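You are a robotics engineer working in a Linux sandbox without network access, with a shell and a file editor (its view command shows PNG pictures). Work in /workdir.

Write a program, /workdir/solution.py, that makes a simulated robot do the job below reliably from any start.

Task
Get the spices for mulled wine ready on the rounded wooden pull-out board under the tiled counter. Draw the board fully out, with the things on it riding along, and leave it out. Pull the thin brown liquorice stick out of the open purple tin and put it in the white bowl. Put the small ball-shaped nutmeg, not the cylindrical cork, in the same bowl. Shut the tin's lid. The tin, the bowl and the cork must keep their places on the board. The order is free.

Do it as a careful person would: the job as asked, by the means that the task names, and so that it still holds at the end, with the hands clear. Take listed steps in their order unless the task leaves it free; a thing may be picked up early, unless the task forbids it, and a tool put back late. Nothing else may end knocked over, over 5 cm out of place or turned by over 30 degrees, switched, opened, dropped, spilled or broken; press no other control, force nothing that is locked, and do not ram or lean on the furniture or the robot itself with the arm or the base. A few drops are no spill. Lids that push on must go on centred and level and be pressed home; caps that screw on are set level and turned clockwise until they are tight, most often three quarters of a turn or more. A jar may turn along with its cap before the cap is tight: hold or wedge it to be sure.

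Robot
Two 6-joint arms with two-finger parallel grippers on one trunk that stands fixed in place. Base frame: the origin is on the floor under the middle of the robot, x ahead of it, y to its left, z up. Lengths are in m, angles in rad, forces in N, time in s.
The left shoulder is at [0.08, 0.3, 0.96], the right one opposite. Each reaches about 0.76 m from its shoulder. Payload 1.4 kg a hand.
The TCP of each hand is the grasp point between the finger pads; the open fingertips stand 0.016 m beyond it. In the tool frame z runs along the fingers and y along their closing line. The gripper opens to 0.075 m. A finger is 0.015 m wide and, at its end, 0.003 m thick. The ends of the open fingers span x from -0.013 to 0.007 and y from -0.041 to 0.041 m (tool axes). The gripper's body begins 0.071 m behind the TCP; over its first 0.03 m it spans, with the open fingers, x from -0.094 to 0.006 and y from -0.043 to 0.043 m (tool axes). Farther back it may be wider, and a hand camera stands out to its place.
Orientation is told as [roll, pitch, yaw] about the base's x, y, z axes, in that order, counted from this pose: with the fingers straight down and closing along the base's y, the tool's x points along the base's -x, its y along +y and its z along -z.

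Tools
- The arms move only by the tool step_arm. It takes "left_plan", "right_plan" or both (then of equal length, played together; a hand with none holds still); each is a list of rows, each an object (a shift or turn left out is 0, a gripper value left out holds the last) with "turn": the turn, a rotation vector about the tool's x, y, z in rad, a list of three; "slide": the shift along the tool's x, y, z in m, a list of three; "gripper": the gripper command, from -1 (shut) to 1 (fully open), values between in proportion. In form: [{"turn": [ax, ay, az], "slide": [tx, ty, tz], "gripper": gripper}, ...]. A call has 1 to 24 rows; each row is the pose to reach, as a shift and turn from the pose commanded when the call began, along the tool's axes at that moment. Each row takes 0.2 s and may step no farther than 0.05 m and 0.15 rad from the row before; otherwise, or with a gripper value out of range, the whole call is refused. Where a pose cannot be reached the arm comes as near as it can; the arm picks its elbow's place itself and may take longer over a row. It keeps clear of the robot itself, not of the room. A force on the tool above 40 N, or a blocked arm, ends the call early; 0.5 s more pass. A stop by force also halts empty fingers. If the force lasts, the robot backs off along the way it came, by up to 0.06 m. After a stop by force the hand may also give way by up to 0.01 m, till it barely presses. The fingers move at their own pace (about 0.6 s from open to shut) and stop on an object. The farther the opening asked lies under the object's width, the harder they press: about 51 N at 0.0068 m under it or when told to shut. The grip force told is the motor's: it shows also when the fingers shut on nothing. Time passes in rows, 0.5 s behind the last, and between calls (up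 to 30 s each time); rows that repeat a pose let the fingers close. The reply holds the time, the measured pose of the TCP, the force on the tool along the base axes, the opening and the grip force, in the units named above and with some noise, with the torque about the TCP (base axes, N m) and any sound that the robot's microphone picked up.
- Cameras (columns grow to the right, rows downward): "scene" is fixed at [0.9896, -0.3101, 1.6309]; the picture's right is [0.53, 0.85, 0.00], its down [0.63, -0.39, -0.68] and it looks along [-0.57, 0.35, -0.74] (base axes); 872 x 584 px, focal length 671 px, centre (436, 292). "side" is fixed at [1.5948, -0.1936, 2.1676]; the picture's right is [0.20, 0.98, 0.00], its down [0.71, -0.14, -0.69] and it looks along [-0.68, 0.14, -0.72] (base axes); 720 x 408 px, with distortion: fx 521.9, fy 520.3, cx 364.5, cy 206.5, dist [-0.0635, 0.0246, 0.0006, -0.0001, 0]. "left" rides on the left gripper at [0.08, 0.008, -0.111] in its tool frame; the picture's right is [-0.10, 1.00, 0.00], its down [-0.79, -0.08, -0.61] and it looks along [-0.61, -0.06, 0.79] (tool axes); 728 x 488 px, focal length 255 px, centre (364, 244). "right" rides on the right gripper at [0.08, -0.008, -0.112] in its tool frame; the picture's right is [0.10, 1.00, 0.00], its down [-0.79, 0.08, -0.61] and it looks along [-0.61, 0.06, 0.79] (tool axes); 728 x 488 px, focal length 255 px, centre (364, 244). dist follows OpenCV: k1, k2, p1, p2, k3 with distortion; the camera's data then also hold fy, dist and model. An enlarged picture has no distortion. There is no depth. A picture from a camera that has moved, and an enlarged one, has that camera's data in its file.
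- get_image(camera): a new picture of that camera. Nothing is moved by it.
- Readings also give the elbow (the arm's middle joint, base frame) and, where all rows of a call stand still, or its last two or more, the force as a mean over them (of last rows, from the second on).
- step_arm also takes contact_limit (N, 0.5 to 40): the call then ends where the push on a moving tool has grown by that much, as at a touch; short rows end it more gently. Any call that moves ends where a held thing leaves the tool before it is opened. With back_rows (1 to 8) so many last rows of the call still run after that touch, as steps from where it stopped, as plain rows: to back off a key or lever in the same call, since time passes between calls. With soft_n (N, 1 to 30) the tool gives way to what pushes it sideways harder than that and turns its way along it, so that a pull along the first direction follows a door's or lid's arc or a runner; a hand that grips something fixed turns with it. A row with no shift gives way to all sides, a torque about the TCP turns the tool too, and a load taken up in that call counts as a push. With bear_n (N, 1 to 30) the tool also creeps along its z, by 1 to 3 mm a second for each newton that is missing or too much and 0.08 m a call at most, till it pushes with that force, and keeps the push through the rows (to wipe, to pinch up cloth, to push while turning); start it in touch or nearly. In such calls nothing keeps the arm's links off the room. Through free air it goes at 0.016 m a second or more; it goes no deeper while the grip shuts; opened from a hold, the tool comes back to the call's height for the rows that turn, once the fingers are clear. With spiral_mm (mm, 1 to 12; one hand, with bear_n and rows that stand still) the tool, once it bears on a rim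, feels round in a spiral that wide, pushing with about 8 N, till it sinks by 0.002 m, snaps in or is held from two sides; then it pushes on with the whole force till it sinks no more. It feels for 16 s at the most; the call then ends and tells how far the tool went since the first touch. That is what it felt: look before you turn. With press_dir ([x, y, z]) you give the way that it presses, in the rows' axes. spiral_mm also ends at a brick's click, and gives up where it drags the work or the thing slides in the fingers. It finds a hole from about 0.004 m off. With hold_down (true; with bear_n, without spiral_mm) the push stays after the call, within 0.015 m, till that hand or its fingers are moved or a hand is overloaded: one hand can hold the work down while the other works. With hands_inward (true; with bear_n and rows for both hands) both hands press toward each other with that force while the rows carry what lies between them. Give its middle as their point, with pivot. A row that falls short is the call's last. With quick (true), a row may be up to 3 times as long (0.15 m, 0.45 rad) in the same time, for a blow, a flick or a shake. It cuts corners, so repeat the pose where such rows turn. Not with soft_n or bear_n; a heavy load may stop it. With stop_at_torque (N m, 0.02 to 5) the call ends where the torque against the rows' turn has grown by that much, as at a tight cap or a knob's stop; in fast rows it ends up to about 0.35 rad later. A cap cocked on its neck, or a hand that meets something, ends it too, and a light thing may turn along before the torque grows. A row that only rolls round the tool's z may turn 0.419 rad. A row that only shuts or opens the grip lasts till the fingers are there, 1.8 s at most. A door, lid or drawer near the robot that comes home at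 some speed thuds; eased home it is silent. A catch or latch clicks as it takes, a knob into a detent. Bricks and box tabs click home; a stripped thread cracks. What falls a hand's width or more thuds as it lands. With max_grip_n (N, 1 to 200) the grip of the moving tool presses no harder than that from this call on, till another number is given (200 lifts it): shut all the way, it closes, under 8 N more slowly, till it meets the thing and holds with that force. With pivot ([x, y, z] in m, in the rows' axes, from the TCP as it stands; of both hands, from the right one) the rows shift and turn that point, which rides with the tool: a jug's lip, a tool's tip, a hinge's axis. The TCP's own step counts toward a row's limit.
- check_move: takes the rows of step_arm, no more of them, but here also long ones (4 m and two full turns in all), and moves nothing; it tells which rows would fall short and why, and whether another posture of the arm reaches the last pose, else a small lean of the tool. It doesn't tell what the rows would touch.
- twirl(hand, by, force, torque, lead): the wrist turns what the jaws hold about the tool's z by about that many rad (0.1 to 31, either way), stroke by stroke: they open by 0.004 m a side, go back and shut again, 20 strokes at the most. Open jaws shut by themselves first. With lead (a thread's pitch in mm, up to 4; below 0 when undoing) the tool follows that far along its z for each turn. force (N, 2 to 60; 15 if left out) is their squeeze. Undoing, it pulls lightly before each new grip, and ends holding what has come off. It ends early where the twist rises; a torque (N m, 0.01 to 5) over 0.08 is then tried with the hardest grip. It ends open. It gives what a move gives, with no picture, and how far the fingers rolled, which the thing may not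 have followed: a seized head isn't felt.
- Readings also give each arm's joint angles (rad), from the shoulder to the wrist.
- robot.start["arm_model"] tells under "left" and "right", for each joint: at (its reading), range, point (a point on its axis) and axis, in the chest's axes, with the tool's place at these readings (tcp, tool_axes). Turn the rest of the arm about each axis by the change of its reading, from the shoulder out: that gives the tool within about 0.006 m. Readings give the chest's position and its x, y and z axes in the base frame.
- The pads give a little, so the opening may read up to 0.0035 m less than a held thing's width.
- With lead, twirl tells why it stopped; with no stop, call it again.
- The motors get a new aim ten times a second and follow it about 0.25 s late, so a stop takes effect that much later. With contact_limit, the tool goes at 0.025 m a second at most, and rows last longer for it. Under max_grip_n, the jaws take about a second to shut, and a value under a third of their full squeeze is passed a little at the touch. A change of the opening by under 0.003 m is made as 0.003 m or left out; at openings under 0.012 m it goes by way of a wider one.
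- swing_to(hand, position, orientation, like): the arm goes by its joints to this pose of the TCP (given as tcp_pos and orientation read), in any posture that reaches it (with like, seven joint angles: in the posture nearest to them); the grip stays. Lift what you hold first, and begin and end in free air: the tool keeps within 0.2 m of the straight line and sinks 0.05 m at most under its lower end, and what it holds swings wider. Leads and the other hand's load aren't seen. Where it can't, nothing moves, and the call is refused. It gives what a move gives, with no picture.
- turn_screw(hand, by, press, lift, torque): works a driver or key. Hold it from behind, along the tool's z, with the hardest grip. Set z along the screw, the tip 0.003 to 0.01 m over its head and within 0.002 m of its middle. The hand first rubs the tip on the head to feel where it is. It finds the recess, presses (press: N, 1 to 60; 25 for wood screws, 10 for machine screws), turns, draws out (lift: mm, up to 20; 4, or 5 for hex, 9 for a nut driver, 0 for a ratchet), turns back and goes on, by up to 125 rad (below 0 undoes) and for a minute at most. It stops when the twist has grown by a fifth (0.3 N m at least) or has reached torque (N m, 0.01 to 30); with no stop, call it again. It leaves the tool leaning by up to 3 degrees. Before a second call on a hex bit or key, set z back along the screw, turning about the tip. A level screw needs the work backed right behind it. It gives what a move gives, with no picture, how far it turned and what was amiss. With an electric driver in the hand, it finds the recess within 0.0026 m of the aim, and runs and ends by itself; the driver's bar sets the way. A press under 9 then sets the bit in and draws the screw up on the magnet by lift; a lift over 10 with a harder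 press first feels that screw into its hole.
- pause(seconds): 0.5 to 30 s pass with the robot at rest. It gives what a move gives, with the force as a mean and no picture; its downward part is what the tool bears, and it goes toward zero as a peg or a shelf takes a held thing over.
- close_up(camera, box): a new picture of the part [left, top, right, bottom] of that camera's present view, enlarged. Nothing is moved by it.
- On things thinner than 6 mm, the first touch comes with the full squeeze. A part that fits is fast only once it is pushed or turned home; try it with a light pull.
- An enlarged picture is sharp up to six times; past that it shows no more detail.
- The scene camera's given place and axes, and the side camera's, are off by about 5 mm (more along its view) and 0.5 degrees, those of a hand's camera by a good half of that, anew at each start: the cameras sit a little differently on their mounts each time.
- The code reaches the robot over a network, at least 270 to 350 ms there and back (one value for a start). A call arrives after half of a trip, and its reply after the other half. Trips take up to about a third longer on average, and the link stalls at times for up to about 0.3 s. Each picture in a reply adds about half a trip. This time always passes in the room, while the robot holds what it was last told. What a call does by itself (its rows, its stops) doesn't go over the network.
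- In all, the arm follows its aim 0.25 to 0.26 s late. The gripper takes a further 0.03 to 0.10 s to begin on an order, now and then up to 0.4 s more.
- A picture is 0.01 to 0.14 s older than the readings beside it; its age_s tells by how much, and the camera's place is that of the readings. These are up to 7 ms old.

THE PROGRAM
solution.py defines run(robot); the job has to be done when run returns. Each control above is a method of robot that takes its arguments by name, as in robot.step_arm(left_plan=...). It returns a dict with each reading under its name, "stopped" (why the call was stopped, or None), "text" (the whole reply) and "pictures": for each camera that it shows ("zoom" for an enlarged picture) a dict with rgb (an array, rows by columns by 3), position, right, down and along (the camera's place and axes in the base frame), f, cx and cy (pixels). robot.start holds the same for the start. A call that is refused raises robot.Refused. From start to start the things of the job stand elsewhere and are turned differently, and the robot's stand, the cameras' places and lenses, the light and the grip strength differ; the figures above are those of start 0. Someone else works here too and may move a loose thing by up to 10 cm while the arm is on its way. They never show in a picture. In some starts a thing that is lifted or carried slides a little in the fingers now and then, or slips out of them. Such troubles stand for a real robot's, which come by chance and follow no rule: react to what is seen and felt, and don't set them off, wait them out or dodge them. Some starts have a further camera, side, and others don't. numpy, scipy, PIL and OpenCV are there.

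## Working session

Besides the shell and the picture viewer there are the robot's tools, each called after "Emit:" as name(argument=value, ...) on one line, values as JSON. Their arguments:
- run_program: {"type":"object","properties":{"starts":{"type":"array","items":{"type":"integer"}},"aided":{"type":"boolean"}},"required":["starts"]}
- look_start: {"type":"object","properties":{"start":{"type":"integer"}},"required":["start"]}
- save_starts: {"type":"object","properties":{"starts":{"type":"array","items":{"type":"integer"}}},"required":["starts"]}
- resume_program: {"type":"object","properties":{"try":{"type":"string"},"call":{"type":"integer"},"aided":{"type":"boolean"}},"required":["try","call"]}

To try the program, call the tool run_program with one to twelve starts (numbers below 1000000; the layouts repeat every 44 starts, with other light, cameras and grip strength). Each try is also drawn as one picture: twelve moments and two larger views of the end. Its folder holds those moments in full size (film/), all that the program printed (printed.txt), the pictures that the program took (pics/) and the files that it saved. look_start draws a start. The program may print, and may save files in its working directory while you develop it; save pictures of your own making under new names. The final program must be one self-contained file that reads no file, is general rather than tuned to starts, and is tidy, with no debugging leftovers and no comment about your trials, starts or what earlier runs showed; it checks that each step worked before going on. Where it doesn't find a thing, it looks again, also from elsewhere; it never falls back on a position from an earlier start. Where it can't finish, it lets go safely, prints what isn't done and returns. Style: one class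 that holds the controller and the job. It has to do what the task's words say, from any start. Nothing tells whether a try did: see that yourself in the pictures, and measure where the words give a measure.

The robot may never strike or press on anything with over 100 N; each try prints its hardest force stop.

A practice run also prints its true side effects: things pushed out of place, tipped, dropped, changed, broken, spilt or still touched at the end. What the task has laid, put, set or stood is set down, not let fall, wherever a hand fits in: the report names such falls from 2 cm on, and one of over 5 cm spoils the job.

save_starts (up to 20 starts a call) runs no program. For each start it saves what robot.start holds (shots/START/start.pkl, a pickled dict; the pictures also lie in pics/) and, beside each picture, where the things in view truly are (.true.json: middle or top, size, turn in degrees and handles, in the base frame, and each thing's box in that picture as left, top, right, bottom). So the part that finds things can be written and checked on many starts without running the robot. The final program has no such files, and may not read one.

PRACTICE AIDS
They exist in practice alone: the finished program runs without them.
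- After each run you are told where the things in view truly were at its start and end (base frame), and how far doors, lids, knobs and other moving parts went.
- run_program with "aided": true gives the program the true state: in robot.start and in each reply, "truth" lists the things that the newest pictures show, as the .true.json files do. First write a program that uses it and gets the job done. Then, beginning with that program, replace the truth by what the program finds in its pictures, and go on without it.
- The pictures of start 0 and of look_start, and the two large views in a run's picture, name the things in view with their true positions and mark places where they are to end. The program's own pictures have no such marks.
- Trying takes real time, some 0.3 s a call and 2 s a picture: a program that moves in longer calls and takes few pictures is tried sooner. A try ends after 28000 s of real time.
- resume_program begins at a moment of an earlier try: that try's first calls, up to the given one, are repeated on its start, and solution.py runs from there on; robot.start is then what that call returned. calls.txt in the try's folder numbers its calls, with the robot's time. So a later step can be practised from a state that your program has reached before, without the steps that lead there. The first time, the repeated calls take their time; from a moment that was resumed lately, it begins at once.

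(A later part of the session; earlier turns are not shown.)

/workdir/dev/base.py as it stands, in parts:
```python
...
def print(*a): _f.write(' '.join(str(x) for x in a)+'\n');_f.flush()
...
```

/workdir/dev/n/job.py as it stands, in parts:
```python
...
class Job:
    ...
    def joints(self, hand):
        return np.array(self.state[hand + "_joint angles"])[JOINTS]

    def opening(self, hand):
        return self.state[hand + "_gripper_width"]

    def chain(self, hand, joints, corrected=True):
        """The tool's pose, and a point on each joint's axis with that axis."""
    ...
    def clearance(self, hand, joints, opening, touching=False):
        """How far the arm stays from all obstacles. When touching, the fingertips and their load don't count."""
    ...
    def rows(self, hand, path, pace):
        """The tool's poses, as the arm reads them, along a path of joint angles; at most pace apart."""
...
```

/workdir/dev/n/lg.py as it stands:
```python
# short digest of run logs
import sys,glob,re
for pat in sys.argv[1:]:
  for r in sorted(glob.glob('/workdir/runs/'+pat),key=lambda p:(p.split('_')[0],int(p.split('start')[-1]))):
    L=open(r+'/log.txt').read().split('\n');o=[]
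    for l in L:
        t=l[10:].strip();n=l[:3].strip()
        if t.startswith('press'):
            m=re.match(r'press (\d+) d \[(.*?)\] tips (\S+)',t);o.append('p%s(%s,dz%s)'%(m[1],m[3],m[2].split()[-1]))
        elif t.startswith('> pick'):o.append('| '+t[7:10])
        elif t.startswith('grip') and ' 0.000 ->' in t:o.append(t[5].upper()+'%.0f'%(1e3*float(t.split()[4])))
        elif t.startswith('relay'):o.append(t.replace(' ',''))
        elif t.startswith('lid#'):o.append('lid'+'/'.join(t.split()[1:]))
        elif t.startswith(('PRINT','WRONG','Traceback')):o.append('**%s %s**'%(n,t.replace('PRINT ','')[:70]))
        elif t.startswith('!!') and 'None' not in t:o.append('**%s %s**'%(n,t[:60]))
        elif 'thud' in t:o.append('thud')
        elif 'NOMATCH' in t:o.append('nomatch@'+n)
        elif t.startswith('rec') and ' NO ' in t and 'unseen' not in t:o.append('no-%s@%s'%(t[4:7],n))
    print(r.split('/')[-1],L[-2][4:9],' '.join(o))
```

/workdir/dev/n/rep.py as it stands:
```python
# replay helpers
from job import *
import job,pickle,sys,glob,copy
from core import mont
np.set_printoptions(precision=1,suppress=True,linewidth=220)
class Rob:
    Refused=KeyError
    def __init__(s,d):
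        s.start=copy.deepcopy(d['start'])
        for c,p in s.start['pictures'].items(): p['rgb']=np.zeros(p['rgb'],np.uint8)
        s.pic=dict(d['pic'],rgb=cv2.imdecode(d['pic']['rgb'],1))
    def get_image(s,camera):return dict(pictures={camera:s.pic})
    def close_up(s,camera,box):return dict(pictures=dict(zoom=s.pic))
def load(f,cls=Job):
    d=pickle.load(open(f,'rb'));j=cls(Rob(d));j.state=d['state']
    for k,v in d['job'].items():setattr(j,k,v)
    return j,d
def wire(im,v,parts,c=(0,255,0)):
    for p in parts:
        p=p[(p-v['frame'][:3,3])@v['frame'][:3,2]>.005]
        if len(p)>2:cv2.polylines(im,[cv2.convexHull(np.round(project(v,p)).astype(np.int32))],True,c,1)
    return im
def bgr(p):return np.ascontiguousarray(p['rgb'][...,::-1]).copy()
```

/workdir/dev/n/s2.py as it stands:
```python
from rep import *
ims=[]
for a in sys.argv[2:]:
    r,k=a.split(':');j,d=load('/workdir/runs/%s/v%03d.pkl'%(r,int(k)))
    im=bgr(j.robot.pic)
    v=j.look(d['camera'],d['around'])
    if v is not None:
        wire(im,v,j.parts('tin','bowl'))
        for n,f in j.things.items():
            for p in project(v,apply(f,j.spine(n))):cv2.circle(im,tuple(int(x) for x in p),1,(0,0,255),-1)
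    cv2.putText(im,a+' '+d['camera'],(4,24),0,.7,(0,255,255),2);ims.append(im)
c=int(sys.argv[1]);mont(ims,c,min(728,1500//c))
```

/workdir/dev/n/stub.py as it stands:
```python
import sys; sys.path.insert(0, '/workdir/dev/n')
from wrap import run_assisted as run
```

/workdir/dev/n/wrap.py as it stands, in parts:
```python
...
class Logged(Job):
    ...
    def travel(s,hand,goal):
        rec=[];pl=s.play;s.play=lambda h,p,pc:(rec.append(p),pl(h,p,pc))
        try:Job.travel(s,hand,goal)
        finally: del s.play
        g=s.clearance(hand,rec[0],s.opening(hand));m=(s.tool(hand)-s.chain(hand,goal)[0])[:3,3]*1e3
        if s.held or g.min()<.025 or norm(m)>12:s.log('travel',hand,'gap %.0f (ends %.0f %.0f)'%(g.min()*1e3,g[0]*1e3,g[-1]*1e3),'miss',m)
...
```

```bash
cd /workdir/dev/n; python3 lg.py '021_*'; cut -c1-230 ../../runs/021_start23/log.txt
```

```text
021_start0 300.5 R29 | sti p2(800.6,dz-10.3) L9 relay-1 lid110/110.0 R0 thud p9(875.1,dz-1.9) lid0/-0.0 | nut p2(800.1,dz-11.4) R18 no-sti@111 | sti p2(797.9,dz-11.8) L9 relay19 | sti p2(800.3,dz-9.7) R9 lid0/-0.0 **174 Done.**
021_start3 257.1 R32 | sti p2(804.0,dz-18.6) L9 relay11 lid110/109.8 R0 thud p9(867.8,dz-12.9) lid0/-0.0 | nut p2(793.9,dz-14.3) R24 no-sti@118 | sti p2(797.5,dz-12.4) R9 lid0/-0.0 **150 Done.**
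021_start11 208.9 no-nut@5 R30 | sti p2(802.2,dz-7.9) R9 lid110/110.0 R0 thud p9(870.6,dz-9.9) lid0/-0.0 | nut p2(799.9,dz-8.4) R24 lid0/-0.0 **115 Done.**
021_start15 267.9 no-nut@6 R30 | sti p2(802.0,dz-10.7) L9 relay13 lid110/110.0 R0 thud p9(879.4,dz-2.) lid0/-0.0 | nut p2(800.2,dz-7.3) L23 no-sti@119 no-sti@122 | sti p2(799.1,dz-6.7) L9 lid0/-0.0 **154 Done.**
021_start16 211.2 no-nut@5 R30 | sti p2(809.1,dz-0.8) L9 nomatch@80 lid110/110.0 nomatch@84 R0 thud p9(883.0,dz-1.6) lid0/-0.0 | nut p2(804.2,dz-2.5) L19 lid0/-0.0 **128 Done.**
021_start17 254.8 R29 no-sti@51 | sti p2(803.1,dz-5.) L9 relay11 lid110/110.0 R0 thud p9(879.8,dz-2.1) lid0/-0.0 | nut p2(808.1,dz-0.8) R24 no-sti@118 | sti p2(803.6,dz-4.8) R9 lid0/-0.0 **153 Done.**
021_start19 250.2 no-nut@5 R30 | sti p2(801.8,dz-13.8) L9 relay18 lid110/110.0 R0 thud p9(869.2,dz-12.1) lid0/-0.0 no-nut@91 | nut p2(798.2,dz-9.3) R18 no-sti@119 no-sti@121 no-sti@122 | sti p2(798.6,dz-10.2) R9 lid0/-0.0 **153 Done.**
021_start20 353.3 R35 | sti nomatch@56 nomatch@59 p2(807.4,dz-9.9) L9 relay13 lid110/109.9 R0 thud p9(872.1,dz-8.) lid4/-0.0 R0 p9(871.7,dz-13.8) lid4/-0.0 R0 p9(872.1,dz-16.8) lid4/-0.0 R0 p9(871.7,dz-18.6) lid4/-0.0 R0 p9(872.0,dz-14.5) no-nut@131 | nut p2(798.3,dz-14.1) R22 no-sti@159 no-sti@161 no-sti@162 | sti p2(802.0,dz-10.2) R9 lid0/-0.0 **195 Done.**
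021_start21 253.8 no-nut@5 R30 | sti p2(802.5,dz-5.3) L9 relay17 lid110/110.0 R0 thud p9(875.8,dz-3.7) lid0/-0.0 | nut p2(798.7,dz-9.3) R21 no-sti@118 | sti p2(803.5,dz-0.2) R9 lid0/-0.0 **151 Done.**
021_start23 242.4 R30 | sti no-sti@60 p2(807.0,dz-10.6) L9 relay14 **83 !! left stopped in row 1 (left hand): the arm was blocked (h** **83 the left arm was stopped: stopped in row 1 (left hand): the arm was bl** relay14 nomatch@91 lid0/110.0 **94 WRONG nutmeg** | nut nomatch@100 **100 WRONG nutmeg** p2(800.1,dz-7.4) R18 nomatch@119 nomatch@120 no-sti@120 no-sti@122 nomatch@125 nomatch@126 | sti nomatch@129 p2(801.7,dz-7.1) R9 nomatch@149 no-sti@149 **151 WRONG stick** **153 WRONG stick** lid0/96.1 **155 WRONG nutmeg** **156 WRONG stick** **156 Done.**
021_start24 395.9 R28 | sti p2(804.6,dz-11.4) L9 relay2 lid110/110.0 R0 thud p9(872.5,dz-2.1) lid20/-0.0 R0 p9(871.1,dz-14.3) lid20/-0.0 R0 p9(871.8,dz-12.6) lid20/-0.0 R0 p9(870.8,dz-12.6) lid20/-0.0 R0 p9(871.7,dz-10.6) no-nut@127 | nut p2(797.8,dz-10.4) R20 no-sti@156 | sti p2(801.7,dz-2.9) L9 relay9 | sti p2(799.0,dz-7.9) R9 lid0/-0.0 **217 Done.**
021_start25 265.5 R30 | sti p2(802.4,dz-10.8) L9 relay-2 lid110/110.0 R0 thud p9(879.1,dz-2.5) lid0/-0.0 | nut p2(806.1,dz0.) R22 no-sti@115 | sti p2(799.0,dz-9.5) L9 lid0/-0.0 **153 Done.**
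  5   4.0  look#3 scene 59/60 True dtin [-11.9   1.9] off [-2.4  4.4]
  5   4.0  > draw_board
  6   4.0   look#4 scene 79/79 True dtin [-0.   0.1] off [-2.5  4.5]
  6   4.0     rec cork NO boa:0.25  (unseen)
  7   4.0   look#5 side 123/125 True dtin [0. 0.] off [-2.5  4.5]
  7   4.0     rec cork board boa:0.56  (unseen)
  7   4.0     rec nutmeg board tin:0.31 bow:0.00 boa:0.53 nearc:0.12 err [-5.  2.  1.] 
 11  14.6   look#6 right 172/175 OK d [-3.   2.9  0.9] [-0.4 -0.2  2.2] err [ 0.3 -0.1  0.   0.1 -1.2 -1.5] [ 0.1 -1.8  0. ]
 14  17.8   look#7 right 177/188 OK d [ 0.4 -3.8 -0.3] [-0.2 -0.2 -0.3] err [-0.1  0.2 -0.2 -0.  -1.1 -1.8] [-2.2 -1.7  1. ]
 15  19.5   grip right 0.075 -> 0.0749 F [-3.9 -1.4  0.4]
 27  37.4   grip right 0.000 -> 0.0300 F [-0.7  0.3 -0.8]
 45  58.9   pull (np.float64(0.15504596380254568), True) room 0.151 F [ 23.6  11.9 -10.9]
 47  61.2   grip right 0.075 -> 0.0749 F [ 0.5  0.4 -3.1]
 49  63.2   ride#8 [-105.1 -105.7    0. ] [-106.2 -112.9    0. ] 0.2
 49  63.2  > locate stick
 51  67.9   look#9 scene 98/103 True dtin [0.3 0.1] off [-1.4  4.8]
 51  67.9     rec stick tin tin:0.52 bow:-0.15 boa:0.30 err [-1.  0.  0.] dyaw -1 
 51  67.9  > pick stick
 51  67.9   plan right stick tin -inf 
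 51  67.9   plan left stick tin -2 tilt 48
 51  67.9   bowlplan left -inf
 54  74.9   look#10 left 87/108 OK d [-10.6  -6.1  20.4] [-4.5 -0.7  3.2] err [-0.1 -1.7 -0.6 -0.5 -0.6  4.7] [-8.8 -1.8  0.4]
 57  78.1   look#11 left 96/149 OK d [-0.7  1.6 -1.6] [-0.2  0.2  0.3] err [-0.2 -1.7 -0.4 -0.6 -0.7  5. ] [-10.1  -1.    0.1]
 58  80.0   grip left 0.026 -> 0.0264 F [0.3 1.7 0.9]
 58  80.0   plan left stick tin -4 tilt 48
 59  84.8   travel left gap 25 (ends 51 25) miss [-0.7  0.5  3. ]
 60  84.8   look#12 left 169/208 OK d [ -5.1   7.2 -10.7] [ 0.3 -1.1 -0.3] err [-0.2  0.1 -0.8 -2.7 -0.4  4.2] [-21.6   7.9   1.2]
 60  84.8     rec stick NO nears:0.00  
 61  84.8   look#13 scene 77/77 True dtin [-0.7 -0. ] off [-2.1  4.8]
 61  84.8     rec stick tin nears:0.52 tin:0.52 bow:-0.15 boa:0.21 err [-0.  1.  0.] dyaw -1 
 70  99.0   press 2 d [  5.2  -1.2 -10.6] tips 807.0 F [-5.1  2.9  3.2]
 71 101.0   grip left 0.000 -> 0.0092 F [-1.6  0.8  3.2]
 71 101.0   grasp miss [-8.3  4.2  4.8] [-0.5 -3.5  0.9]
 74 106.2  > put_down left
 74 106.2   bowlplan left -inf
 74 106.2   bowlplan right 11
 74 106.2   bowlplan right 13
 74 106.2   relay 14
 75 112.0   travel left gap 26 (ends 35 26) miss [-4.   4.9 -2.6]
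 79 115.1   look#14 scene 76/76 True dtin [0. 0.] off [  5.9 -26.2]
 83 124.3   !! left stopped in row 1 (left hand): the arm was blocked (hand on something outside); the commanded pose is now the measured one [] F [ 0.6 -0.1  0. ]
 83 124.3  PRINT the left arm was stopped: stopped in row 1 (left hand): the arm was blocked (hand on something outside); the commanded pose is now the measured one
 83 124.3  > back_off
 83 124.3  > put_down left
 83 124.3   bowlplan left -inf
 83 124.3   bowlplan right 13
 83 124.3   relay 14
 84 130.4   travel left gap 29 (ends 31 29) miss [-6.7  2.3 -2.2]
 86 131.4   look#15 scene 71/76 True dtin [0. 0.] off [-27.1  -5.2]
 89 137.5   grip left 0.023 -> 0.0231 F [-3.   2.6  2.4]
 90 139.5  > locate stick
 91 139.5   look#16 left 47/209 NOMATCH d [0. 0. 0.] [ 0. -0.  0.] err [-0.2  0.1 -0.8 -2.7 -0.4  4.2] [-21.6   7.9   1.2]
 91 139.5     rec stick board nears:0.60 tin:0.00 bow:0.07 boa:0.60 err [23.  8.  0.] dyaw -0 
 91 139.5  > shut_lid
 93 144.2   lid#17 0 110.0
 93 144.2  > locate nutmeg
 94 144.2   look#18 scene 96/102 True dtin [0. 0.] off [-27.1  -5.2]
 94 144.2     rec nutmeg board nearn:0.48 nearc:0.10 tin:0.28 bow:-0.12 boa:0.48 nearc:0.10 err [29.  7.  1.] 
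 94 144.2   WRONG nutmeg
 94 144.2  > pick nutmeg
 94 144.2   plan right nutmeg board 12 tilt 22
 94 144.2   bowlplan right 7
 94 144.2   plan left nutmeg board 9 tilt 43
 94 144.2   bowlplan left -inf
 97 152.0   look#19 right 113/196 OK d [0.1 1.5 0.1] [ 0.4 -0.   0.1] err [-0.1  0.3 -0.3 -0.2 -1.5 -1.7] [-3.  -1.1  1.2]
 98 153.7   grip right 0.046 -> 0.0459 F [-5.6 -3.3 -2.4]
 98 153.7   plan right nutmeg board 12 tilt 22
100 157.0   look#20 right 65/150 NOMATCH d [0. 0. 0.] [ 0. -0. -0.] err [-0.1  0.3 -0.3 -0.2 -1.5 -1.7] [-3.  -1.1  1.2]
100 157.0     rec nutmeg board nearn:0.60 nearc:0.17 tin:0.06 bow:0.00 boa:0.60 nearc:0.16 err [27.  7.  1.] 
100 157.0   WRONG nutmeg
108 168.7   press 2 d [-0.4 -0.2 -7.4] tips 800.1 F [ 2.4 -0.3  5.6]
109 171.1   grip right 0.000 -> 0.0185 F [-5.7 -2.6  2.8]
109 171.1   grasp miss [-0.9 -1.4  1.8] [ 0.5 -0.  -0.1]
111 174.3  > put_down right
111 174.3   bowlplan right 7
112 178.8   travel right gap 33 (ends 41 36) miss [-0.9 -1.3 -3.6]
113 178.8   look#21 scene 18/60 True dtin [0. 0.] off [-29.1  -5.2]
117 186.6   grip right 0.032 -> 0.0320 F [-2.3 -0.3 -0.2]
118 188.6  > locate nutmeg
119 188.6   look#22 right 80/199 NOMATCH d [0. 0. 0.] [0. 0. 0.] err [-0.1  0.3 -0.3 -0.2 -1.5 -1.7] [-3.  -1.1  1.2]
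119 188.6     rec nutmeg bowl nearn:0.37 tin:0.05 bow:0.41 boa:0.19 err [22.  0.  6.] 
119 188.6  > locate stick
120 188.6   look#23 right 79/199 NOMATCH d [0. 0. 0.] [0. 0. 0.] err [-0.1  0.3 -0.3 -0.2 -1.5 -1.7] [-3.  -1.1  1.2]
120 188.6     rec stick NO nears:0.28  
122 194.3   look#24 scene 93/102 True dtin [0. 0.] off [-29.1  -5.2]
122 194.3     rec stick NO nears:0.15  
123 194.3   look#25 side 35/108 False dtin [0. 0.] off [-29.1  -5.2]
125 199.8   look#26 right 82/173 NOMATCH d [0. 0. 0.] [-0. -0. -0.] err [-0.1  0.3 -0.3 -0.2 -1.5 -1.7] [-3.  -1.1  1.2]
126 199.8   look#27 right 82/173 NOMATCH d [0. 0. 0.] [-0. -0. -0.] err [-0.1  0.3 -0.3 -0.2 -1.5 -1.7] [-3.  -1.1  1.2]
126 199.8     rec stick board nears:0.58 tin:0.12 bow:0.05 boa:0.58 err [26.  8.  0.] dyaw -0 
126 199.8  > pick stick
126 199.8   plan right stick board 12 tilt 28
126 199.8   bowlplan right 8
126 199.8   plan left stick board 13 tilt 22
126 199.8   bowlplan left -inf
127 202.6   grip right 0.026 -> 0.0261 F [-5.5 -4.3 -1.6]
127 202.6   plan right stick board 12 tilt 28
129 204.1   look#28 right 48/158 NOMATCH d [0. 0. 0.] [-0. -0. -0.] err [-0.1  0.3 -0.3 -0.2 -1.5 -1.7] [-3.  -1.1  1.2]
129 204.1     rec stick board nears:0.59 tin:0.38 bow:0.00 boa:0.59 err [28.  8.  0.] dyaw 1 
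134 212.7   press 2 d [ 1.1  0.7 -7.1] tips 801.7 F [2.7 2.7 4.1]
135 214.7   grip right 0.000 -> 0.0089 F [3.4 3.5 4.4]
135 214.7   grasp miss [-3.8  0.4  0.1] [-0.2 -0.9  0. ]
137 217.9  > put_down right
137 217.9   bowlplan right 8
138 223.9   travel right gap 30 (ends 55 30) miss [-0.2  5.  18. ]
141 226.1   look#29 scene 57/100 True dtin [0. 0.] off [-8.1 33.8]
147 236.0   grip right 0.023 -> 0.0228 F [-3.  -1.3  3.6]
148 238.4  > locate stick
149 238.4   look#30 right 36/165 NOMATCH d [0. 0. 0.] [0. 0. 0.] err [-0.1  0.3 -0.3 -0.2 -1.5 -1.7] [-3.  -1.1  1.2]
149 238.4     rec stick NO nears:0.13  
150 242.4   travel right gap 10 (ends 10 158) miss [ 5.3 -2.6  3.8]
151 242.4   look#31 scene 60/60 True dtin [0. 0.] off [109.9  85.8]
151 242.4     rec stick bowl nears:0.36 tin:0.12 bow:0.35 boa:0.18 err [-97. -88.  23.] dyaw 0 
151 242.4   WRONG stick
151 242.4  > draw_board
152 242.4   look#32 scene 67/67 True dtin [0. 0.] off [109.9  85.8]
152 242.4  > locate stick
153 242.4   look#33 scene 67/67 True dtin [0. 0.] off [109.9  85.8]
153 242.4     rec stick bowl nears:0.36 tin:0.14 bow:0.34 boa:0.16 err [-98. -87.  21.] dyaw 0 
153 242.4   WRONG stick
153 242.4  > shut_lid
154 242.4   lid#34 0 96.1
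154 242.4  > locate nutmeg
155 242.4   look#35 scene 67/67 True dtin [0. 0.] off [109.9  85.8]
155 242.4     rec nutmeg bowl nearn:0.50 tin:0.00 bow:0.50 boa:0.20 err [-106.  -84.    8.] 
155 242.4   WRONG nutmeg
155 242.4  > locate stick
156 242.4   look#36 scene 67/67 True dtin [0. 0.] off [109.9  85.8]
156 242.4     rec stick bowl nears:0.43 tin:0.15 bow:0.42 boa:0.16 err [-97. -88.  22.] dyaw 0 
156 242.4   WRONG stick
156 242.4  PRINT Done.
156 242.4  cpu 31
```

View /workdir/runs/021_start23/film.png

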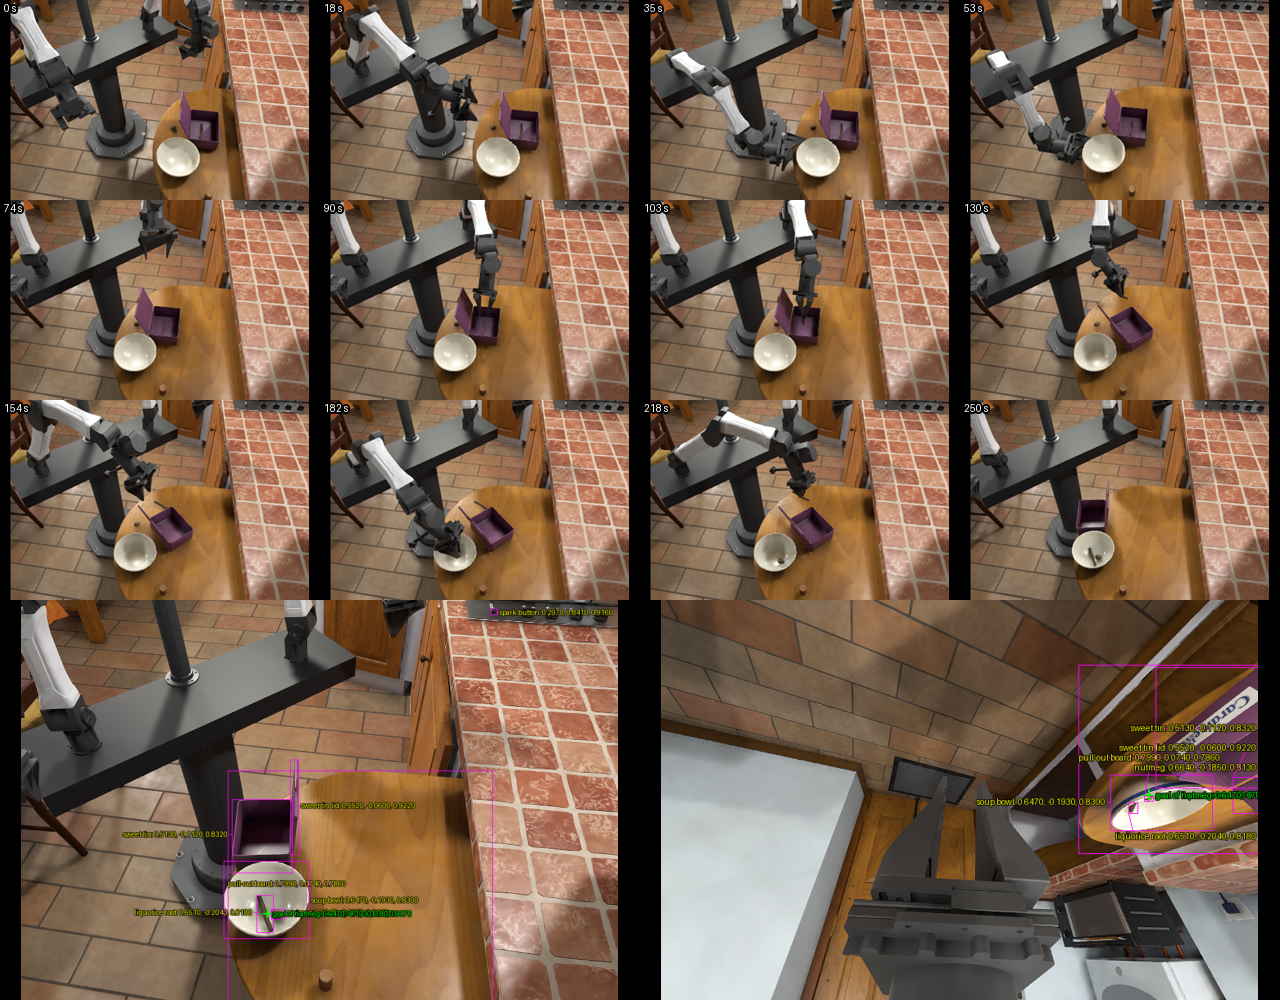

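```bash
cd /workdir/dev/n; python3 s2.py 2 021_start23:10 021_start23:11 021_start23:12 021_start23:13 021_start23:14 021_start23:16
```

```text
(no output)
```

View /workdir/dev/a.png

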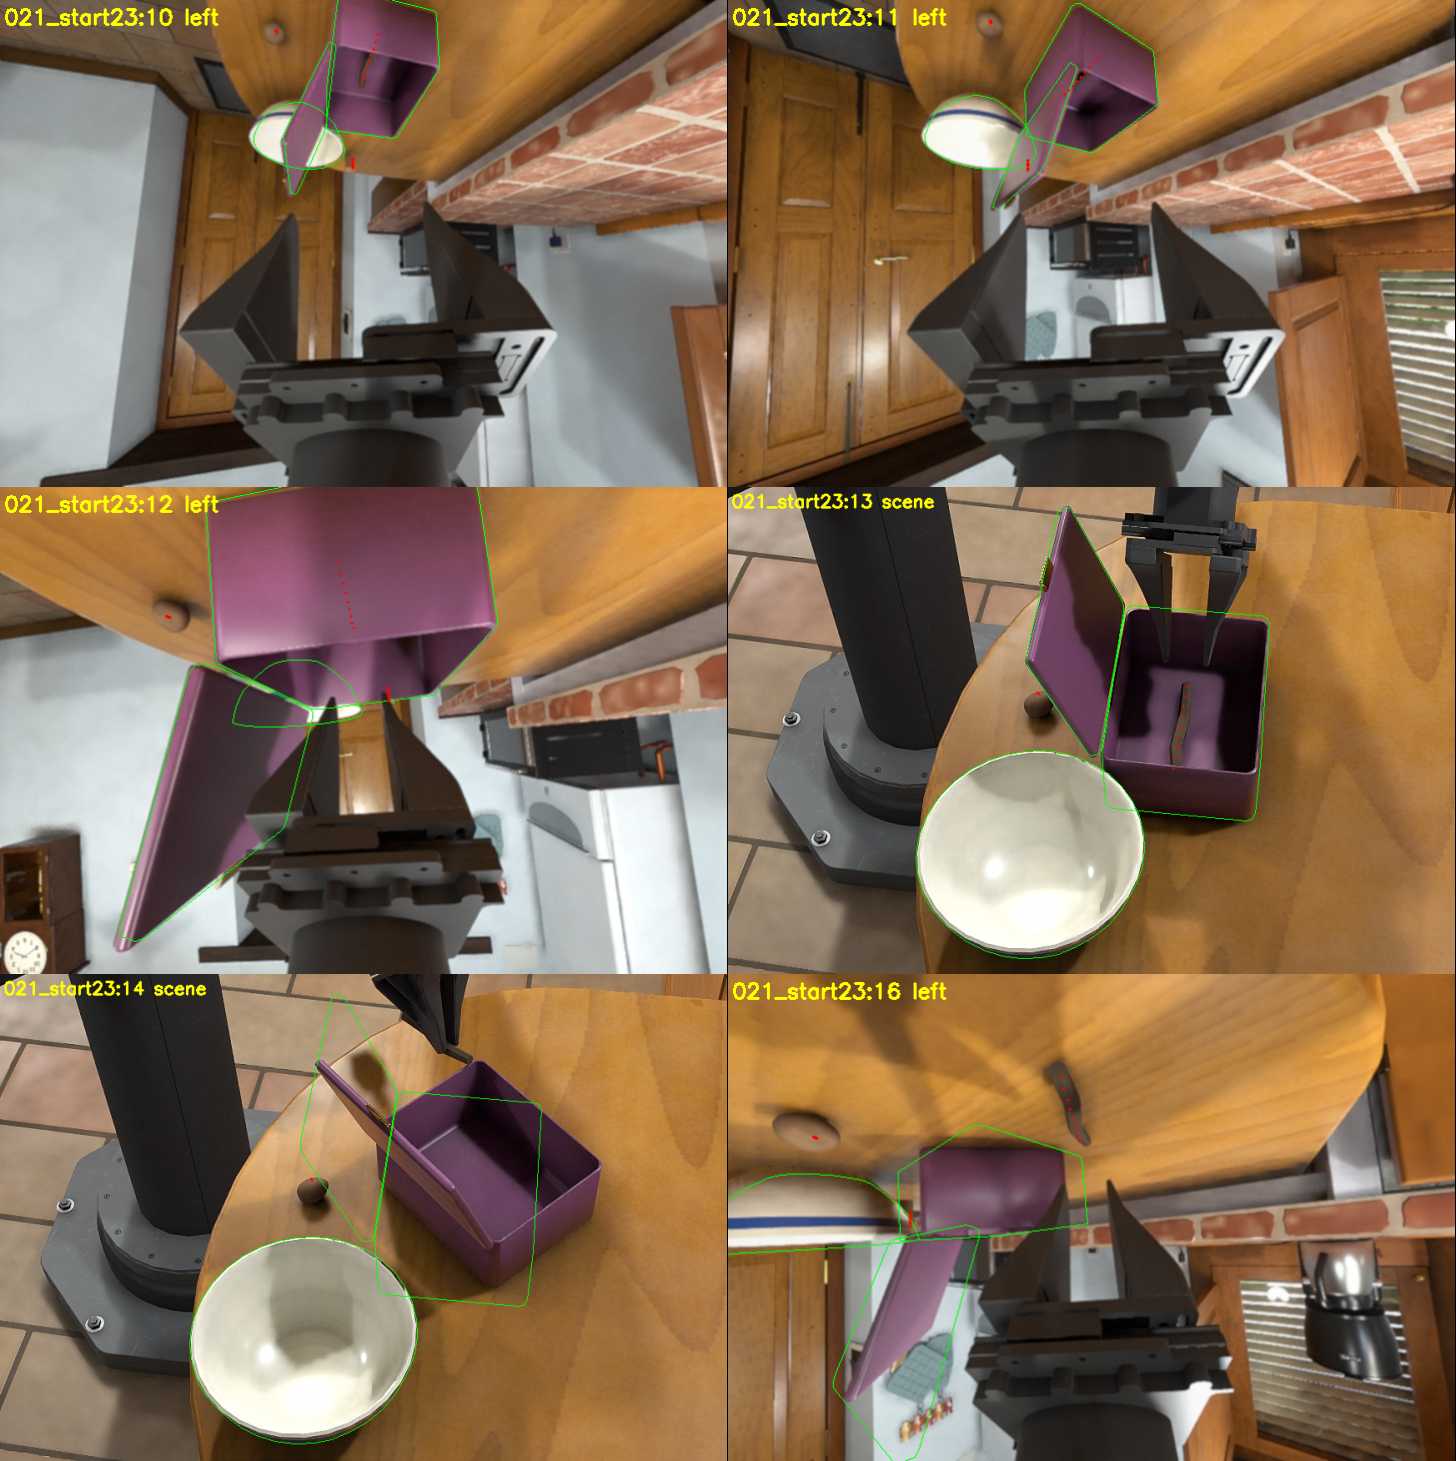

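```bash
cd /workdir; sed -n 68,86p runs/021_start23/calls.txt; cat > solution.py <<'E'
def run(robot):
    s=robot.start
    print(s['left_tcp_pos'],s['left_orientation'],s['left_force'],s['left_joint angles'])
    robot.get_image(camera='left')
    robot.close_up(camera='scene',box=[330,170,630,370])
    robot.close_up(camera='side',box=[300,200,480,302])
E
cp solution.py dev/n/snap.py
```

```text
68 95.1 s step_arm
69 96.3 s step_arm
70 99.0 s step_arm
71 101.0 s step_arm
72 103.3 s step_arm
73 105.0 s step_arm
74 106.2 s step_arm
75 112.0 s step_arm
76 113.0 s step_arm
77 114.0 s step_arm
78 115.1 s step_arm
79 115.4 s close_up
80 118.4 s step_arm
81 121.0 s step_arm
82 122.8 s step_arm
83 124.3 s step_arm
84 130.4 s step_arm
85 131.4 s step_arm
86 131.7 s close_up
```

Emit:
resume_program(try="021_start23", call=71)

```text
start 23: the program ran to its end; ended at 102 s after 3 calls; force stops 0; side effects: liquorice is still touched; picture: runs/022_start23/film.png
truly, at the start (base frame, m): pull-out board middle [0.905, 0.179, 0.786], slid to 0.05 (shut 0.0, open 0.2); liquorice root middle [0.728, 0.071, 0.809], turned -45.0 degrees; soup bowl middle [0.767, -0.088, 0.83], turned -45.0 degrees; nutmeg middle [0.641, 0.001, 0.809], turned 83.0 degrees; sweet tin lid middle [0.676, 0.02, 0.918], turned to 110.0 degrees (shut 0.0, open 110.0); sweet tin middle [0.731, 0.075, 0.832], turned 135.0 degrees
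truly, at the end (base frame, m): pull-out board middle [0.799, 0.073, 0.786], slid to 0.2 (shut 0.0, open 0.2); liquorice root middle [0.626, -0.031, 0.809], turned -47.0 degrees; soup bowl middle [0.66, -0.194, 0.83], turned -45.0 degrees; nutmeg middle [0.534, -0.105, 0.809], turned 83.0 degrees; sweet tin lid middle [0.57, -0.086, 0.918], turned to 110.0 degrees (shut 0.0, open 110.0); sweet tin middle [0.625, -0.031, 0.832], turned 135.0 degrees; cork middle [0.816, -0.194, 0.821], turned -45.0 degrees
truly, parts that move: pull-out board slides from 0 (shut) to 200 (open) mm: 50 at the start, 50 to 200 on the way, 200 at the end; sweet tin lid turns from 0 (shut) to 110 (open) degrees: 110 at the start, 110 to 110 on the way, 110 at the end; spark button slides from 0 (shut) to 4 (open) mm: -0 at the start, -0 to -0 on the way, -0 at the end
[0.6428, -0.0371, 0.8071] [0.087, -0.838, -0.922] [-1.2, 0.9, 2.1] [0.485, 1.33, 0.0, 0.565, 0.431, 1.335, -0.295]
```

Emit:
resume_program(try="021_start23", call=74)

```text
start 23: the program ran to its end; ended at 108 s after 3 calls; force stops 0; side effects: liquorice is still touched; picture: runs/023_start23/film.png
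truly, at the start (base frame, m): pull-out board middle [0.905, 0.179, 0.786], slid to 0.05 (shut 0.0, open 0.2); liquorice root middle [0.728, 0.071, 0.809], turned -45.0 degrees; soup bowl middle [0.767, -0.088, 0.83], turned -45.0 degrees; nutmeg middle [0.641, 0.001, 0.809], turned 83.0 degrees; sweet tin lid middle [0.676, 0.02, 0.918], turned to 110.0 degrees (shut 0.0, open 110.0); sweet tin middle [0.731, 0.075, 0.832], turned 135.0 degrees
truly, at the end (base frame, m): pull-out board middle [0.799, 0.073, 0.786], slid to 0.2 (shut 0.0, open 0.2); liquorice root middle [0.605, -0.018, 0.893], turned -46.0 degrees; soup bowl middle [0.66, -0.194, 0.83], turned -45.0 degrees; nutmeg middle [0.534, -0.105, 0.809], turned 83.0 degrees; sweet tin lid middle [0.57, -0.086, 0.918], turned to 110.0 degrees (shut 0.0, open 110.0); sweet tin middle [0.625, -0.031, 0.832], turned 135.0 degrees; cork middle [0.816, -0.194, 0.821], turned -45.0 degrees
truly, parts that move: pull-out board slides from 0 (shut) to 200 (open) mm: 50 at the start, 50 to 200 on the way, 200 at the end; sweet tin lid turns from 0 (shut) to 110 (open) degrees: 110 at the start, 110 to 110 on the way, 110 at the end
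[0.6255, -0.0232, 0.8993] [0.07, -0.81, -0.904] [-7.5, 3.7, -1.4] [0.478, 1.154, 0.0, 0.536, 0.668, 1.335, -0.297]
```

Emit:
resume_program(try="021_start23", call=75)

```text
start 23: the program ran to its end; ended at 113 s after 3 calls; force stops 0; side effects: sweet tin was pushed out of place; liquorice is still touched; picture: runs/024_start23/film.png
truly, at the start (base frame, m): pull-out board middle [0.905, 0.179, 0.786], slid to 0.05 (shut 0.0, open 0.2); liquorice root middle [0.728, 0.071, 0.809], turned -45.0 degrees; soup bowl middle [0.767, -0.088, 0.83], turned -45.0 degrees; nutmeg middle [0.641, 0.001, 0.809], turned 83.0 degrees; sweet tin lid middle [0.676, 0.02, 0.918], turned to 110.0 degrees (shut 0.0, open 110.0); sweet tin middle [0.731, 0.075, 0.832], turned 135.0 degrees
truly, at the end (base frame, m): pull-out board middle [0.799, 0.073, 0.786], slid to 0.2 (shut 0.0, open 0.2); liquorice root middle [0.508, 0.039, 0.868], turned -1.0 degrees; soup bowl middle [0.66, -0.194, 0.83], turned -45.0 degrees; nutmeg middle [0.534, -0.105, 0.809], turned 83.0 degrees; sweet tin lid middle [0.62, -0.077, 0.918], turned to 110.0 degrees (shut 0.0, open 110.0); sweet tin middle [0.617, 0.0, 0.832], turned -178.0 degrees; cork middle [0.816, -0.194, 0.821], turned -45.0 degrees
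truly, parts that move: pull-out board slides from 0 (shut) to 200 (open) mm: 50 at the start, 50 to 200 on the way, 200 at the end; sweet tin lid turns from 0 (shut) to 110 (open) degrees: 110 at the start, 110 to 110 on the way, 110 at the end
[0.5163, 0.0479, 0.8643] [0.131, -0.777, -0.164] [-2.8, 3.1, -1.2] [0.613, 0.628, 0.0, 1.604, 0.232, 2.004, 0.347]
```

```bash
cd /workdir; cp dev/n/stub.py solution.py; cd dev/n; python3 - <<'E'
s=open('wrap.py').read()
s=s.replace("""        g=s.clearance(hand,rec[0],s.opening(hand));m=""","""        pickle.dump(dict(hand=hand,q0=q0,path=rec[0],job={k:getattr(s,k) for k in('error','frames','things','lid','held')},opening=s.opening(hand)),open('path%03d.pkl'%s.robot.n,'wb'))
        g=s.clearance(hand,rec[0],s.opening(hand));m=""").replace("rec=[];pl=s.play;s.play=","q0=s.joints(hand);rec=[];pl=s.play;s.play=")
open('wrap.py','w').write(s)
E
cat > q4.py <<'E'
from rep import *
np.set_printoptions(precision=2,suppress=True,linewidth=220)
for seed in range(4):
    j,d=load('/workdir/runs/021_start23/v014.pkl');j.random=np.random.default_rng(seed)
    j.state['left_joint angles']=[0.478, 1.154, 0.0, 0.536, 0.668, 1.335, -0.297]
    rec=[];j.play=lambda h,p,pc:rec.append(p)
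    j.travel('left',np.array([0.613, 0.628,1.604, 0.232, 2.004, 0.347]))
    P=np.vstack([j.joints('left'),rec[0]]);T=j.chain('left',P)[0];g=j.clearance('left',P,.009)
    print(seed,'rows',len(j.rows('left',P,.02)),'len %.0f'%(1e3*norm(np.diff(T[:,:3,3],axis=0),axis=1).sum()));print(' z',(T[:,2,3]*1e3).round()-800);print(' gap',(g*1e3).round());print(' elbow',P[:,2]);print(' wrist',P[:,3])
E
OMP_NUM_THREADS=1 OPENBLAS_NUM_THREADS=1 python3 q4.py
```

```text
0 rows 25 len 484
 z [111. 120. 125. 127. 127. 125. 121. 116. 110. 103.  96.  88.  81.  75.  69.  64.  61.  59.  59.  62.  67.  75.]
 gap [ 28.  33.  39.  80. 100. 102.  96.  96.  91.  84.  77.  70.  63.  56.  51.  47.  44.  42.  43.  46.  41.  32.]
 elbow [0.54 0.66 0.78 0.89 1.   1.09 1.17 1.25 1.32 1.38 1.43 1.48 1.52 1.55 1.57 1.59 1.61 1.62 1.62 1.62 1.61 1.6 ]
 wrist [0.67 0.67 0.67 0.66 0.65 0.63 0.61 0.59 0.57 0.54 0.51 0.49 0.46 0.43 0.4  0.37 0.34 0.31 0.29 0.27 0.25 0.23]
1 rows 26 len 499
 z [111. 119. 125. 128. 128. 126. 121. 115. 108. 100.  92.  85.  78.  71.  66.  62.  59.  57.  58.  60.  66.  75.]
 gap [28. 35. 36. 36. 46. 53. 59. 66. 78. 77. 70. 67. 59. 52. 45. 40. 37. 36. 37. 41. 45. 32.]
 elbow [0.54 0.68 0.79 0.88 0.95 1.01 1.05 1.07 1.08 1.09 1.1  1.1  1.1  1.1  1.12 1.14 1.17 1.22 1.28 1.37 1.47 1.6 ]
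 wrist [0.67 0.56 0.48 0.43 0.4  0.39 0.4  0.43 0.46 0.5  0.54 0.59 0.62 0.66 0.68 0.68 0.67 0.64 0.58 0.5  0.38 0.23]
2 rows 21 len 388
 z [111. 124. 133. 137. 139. 136. 132. 124. 116. 106.  96.  86.  77.  69.  63.  58.  55.  54.  56.  60.  66.  75.]
 gap [28. 35. 44. 53. 61. 70. 76. 78. 76. 72. 66. 65. 56. 48. 42. 37. 35. 35. 37. 40. 37. 32.]
 elbow [0.54 0.65 0.76 0.86 0.95 1.04 1.11 1.19 1.25 1.32 1.37 1.42 1.46 1.5  1.53 1.56 1.58 1.59 1.6  1.61 1.61 1.6 ]
 wrist [0.67 0.65 0.64 0.62 0.61 0.59 0.57 0.56 0.54 0.52 0.5  0.48 0.46 0.44 0.41 0.39 0.36 0.34 0.31 0.29 0.26 0.23]
3 rows 22 len 424
 z [111. 121. 131. 139. 143. 143. 139. 134. 126. 118. 108.  97.  87.  76.  67.  60.  54.  51.  51.  55.  63.  75.]
 gap [28. 34. 43. 56. 54. 56. 64. 71. 64. 58. 52. 46. 41. 38. 36. 36. 38. 36. 36. 40. 38. 32.]
 elbow [0.54 0.75 0.93 1.09 1.21 1.31 1.39 1.44 1.48 1.51 1.52 1.52 1.52 1.51 1.5  1.49 1.48 1.49 1.5  1.52 1.55 1.6 ]
 wrist [ 0.67  0.45  0.27  0.14  0.04 -0.02 -0.06 -0.07 -0.06 -0.03  0.01  0.06  0.11  0.17  0.22  0.27  0.31  0.34  0.35  0.34  0.3   0.23]
```

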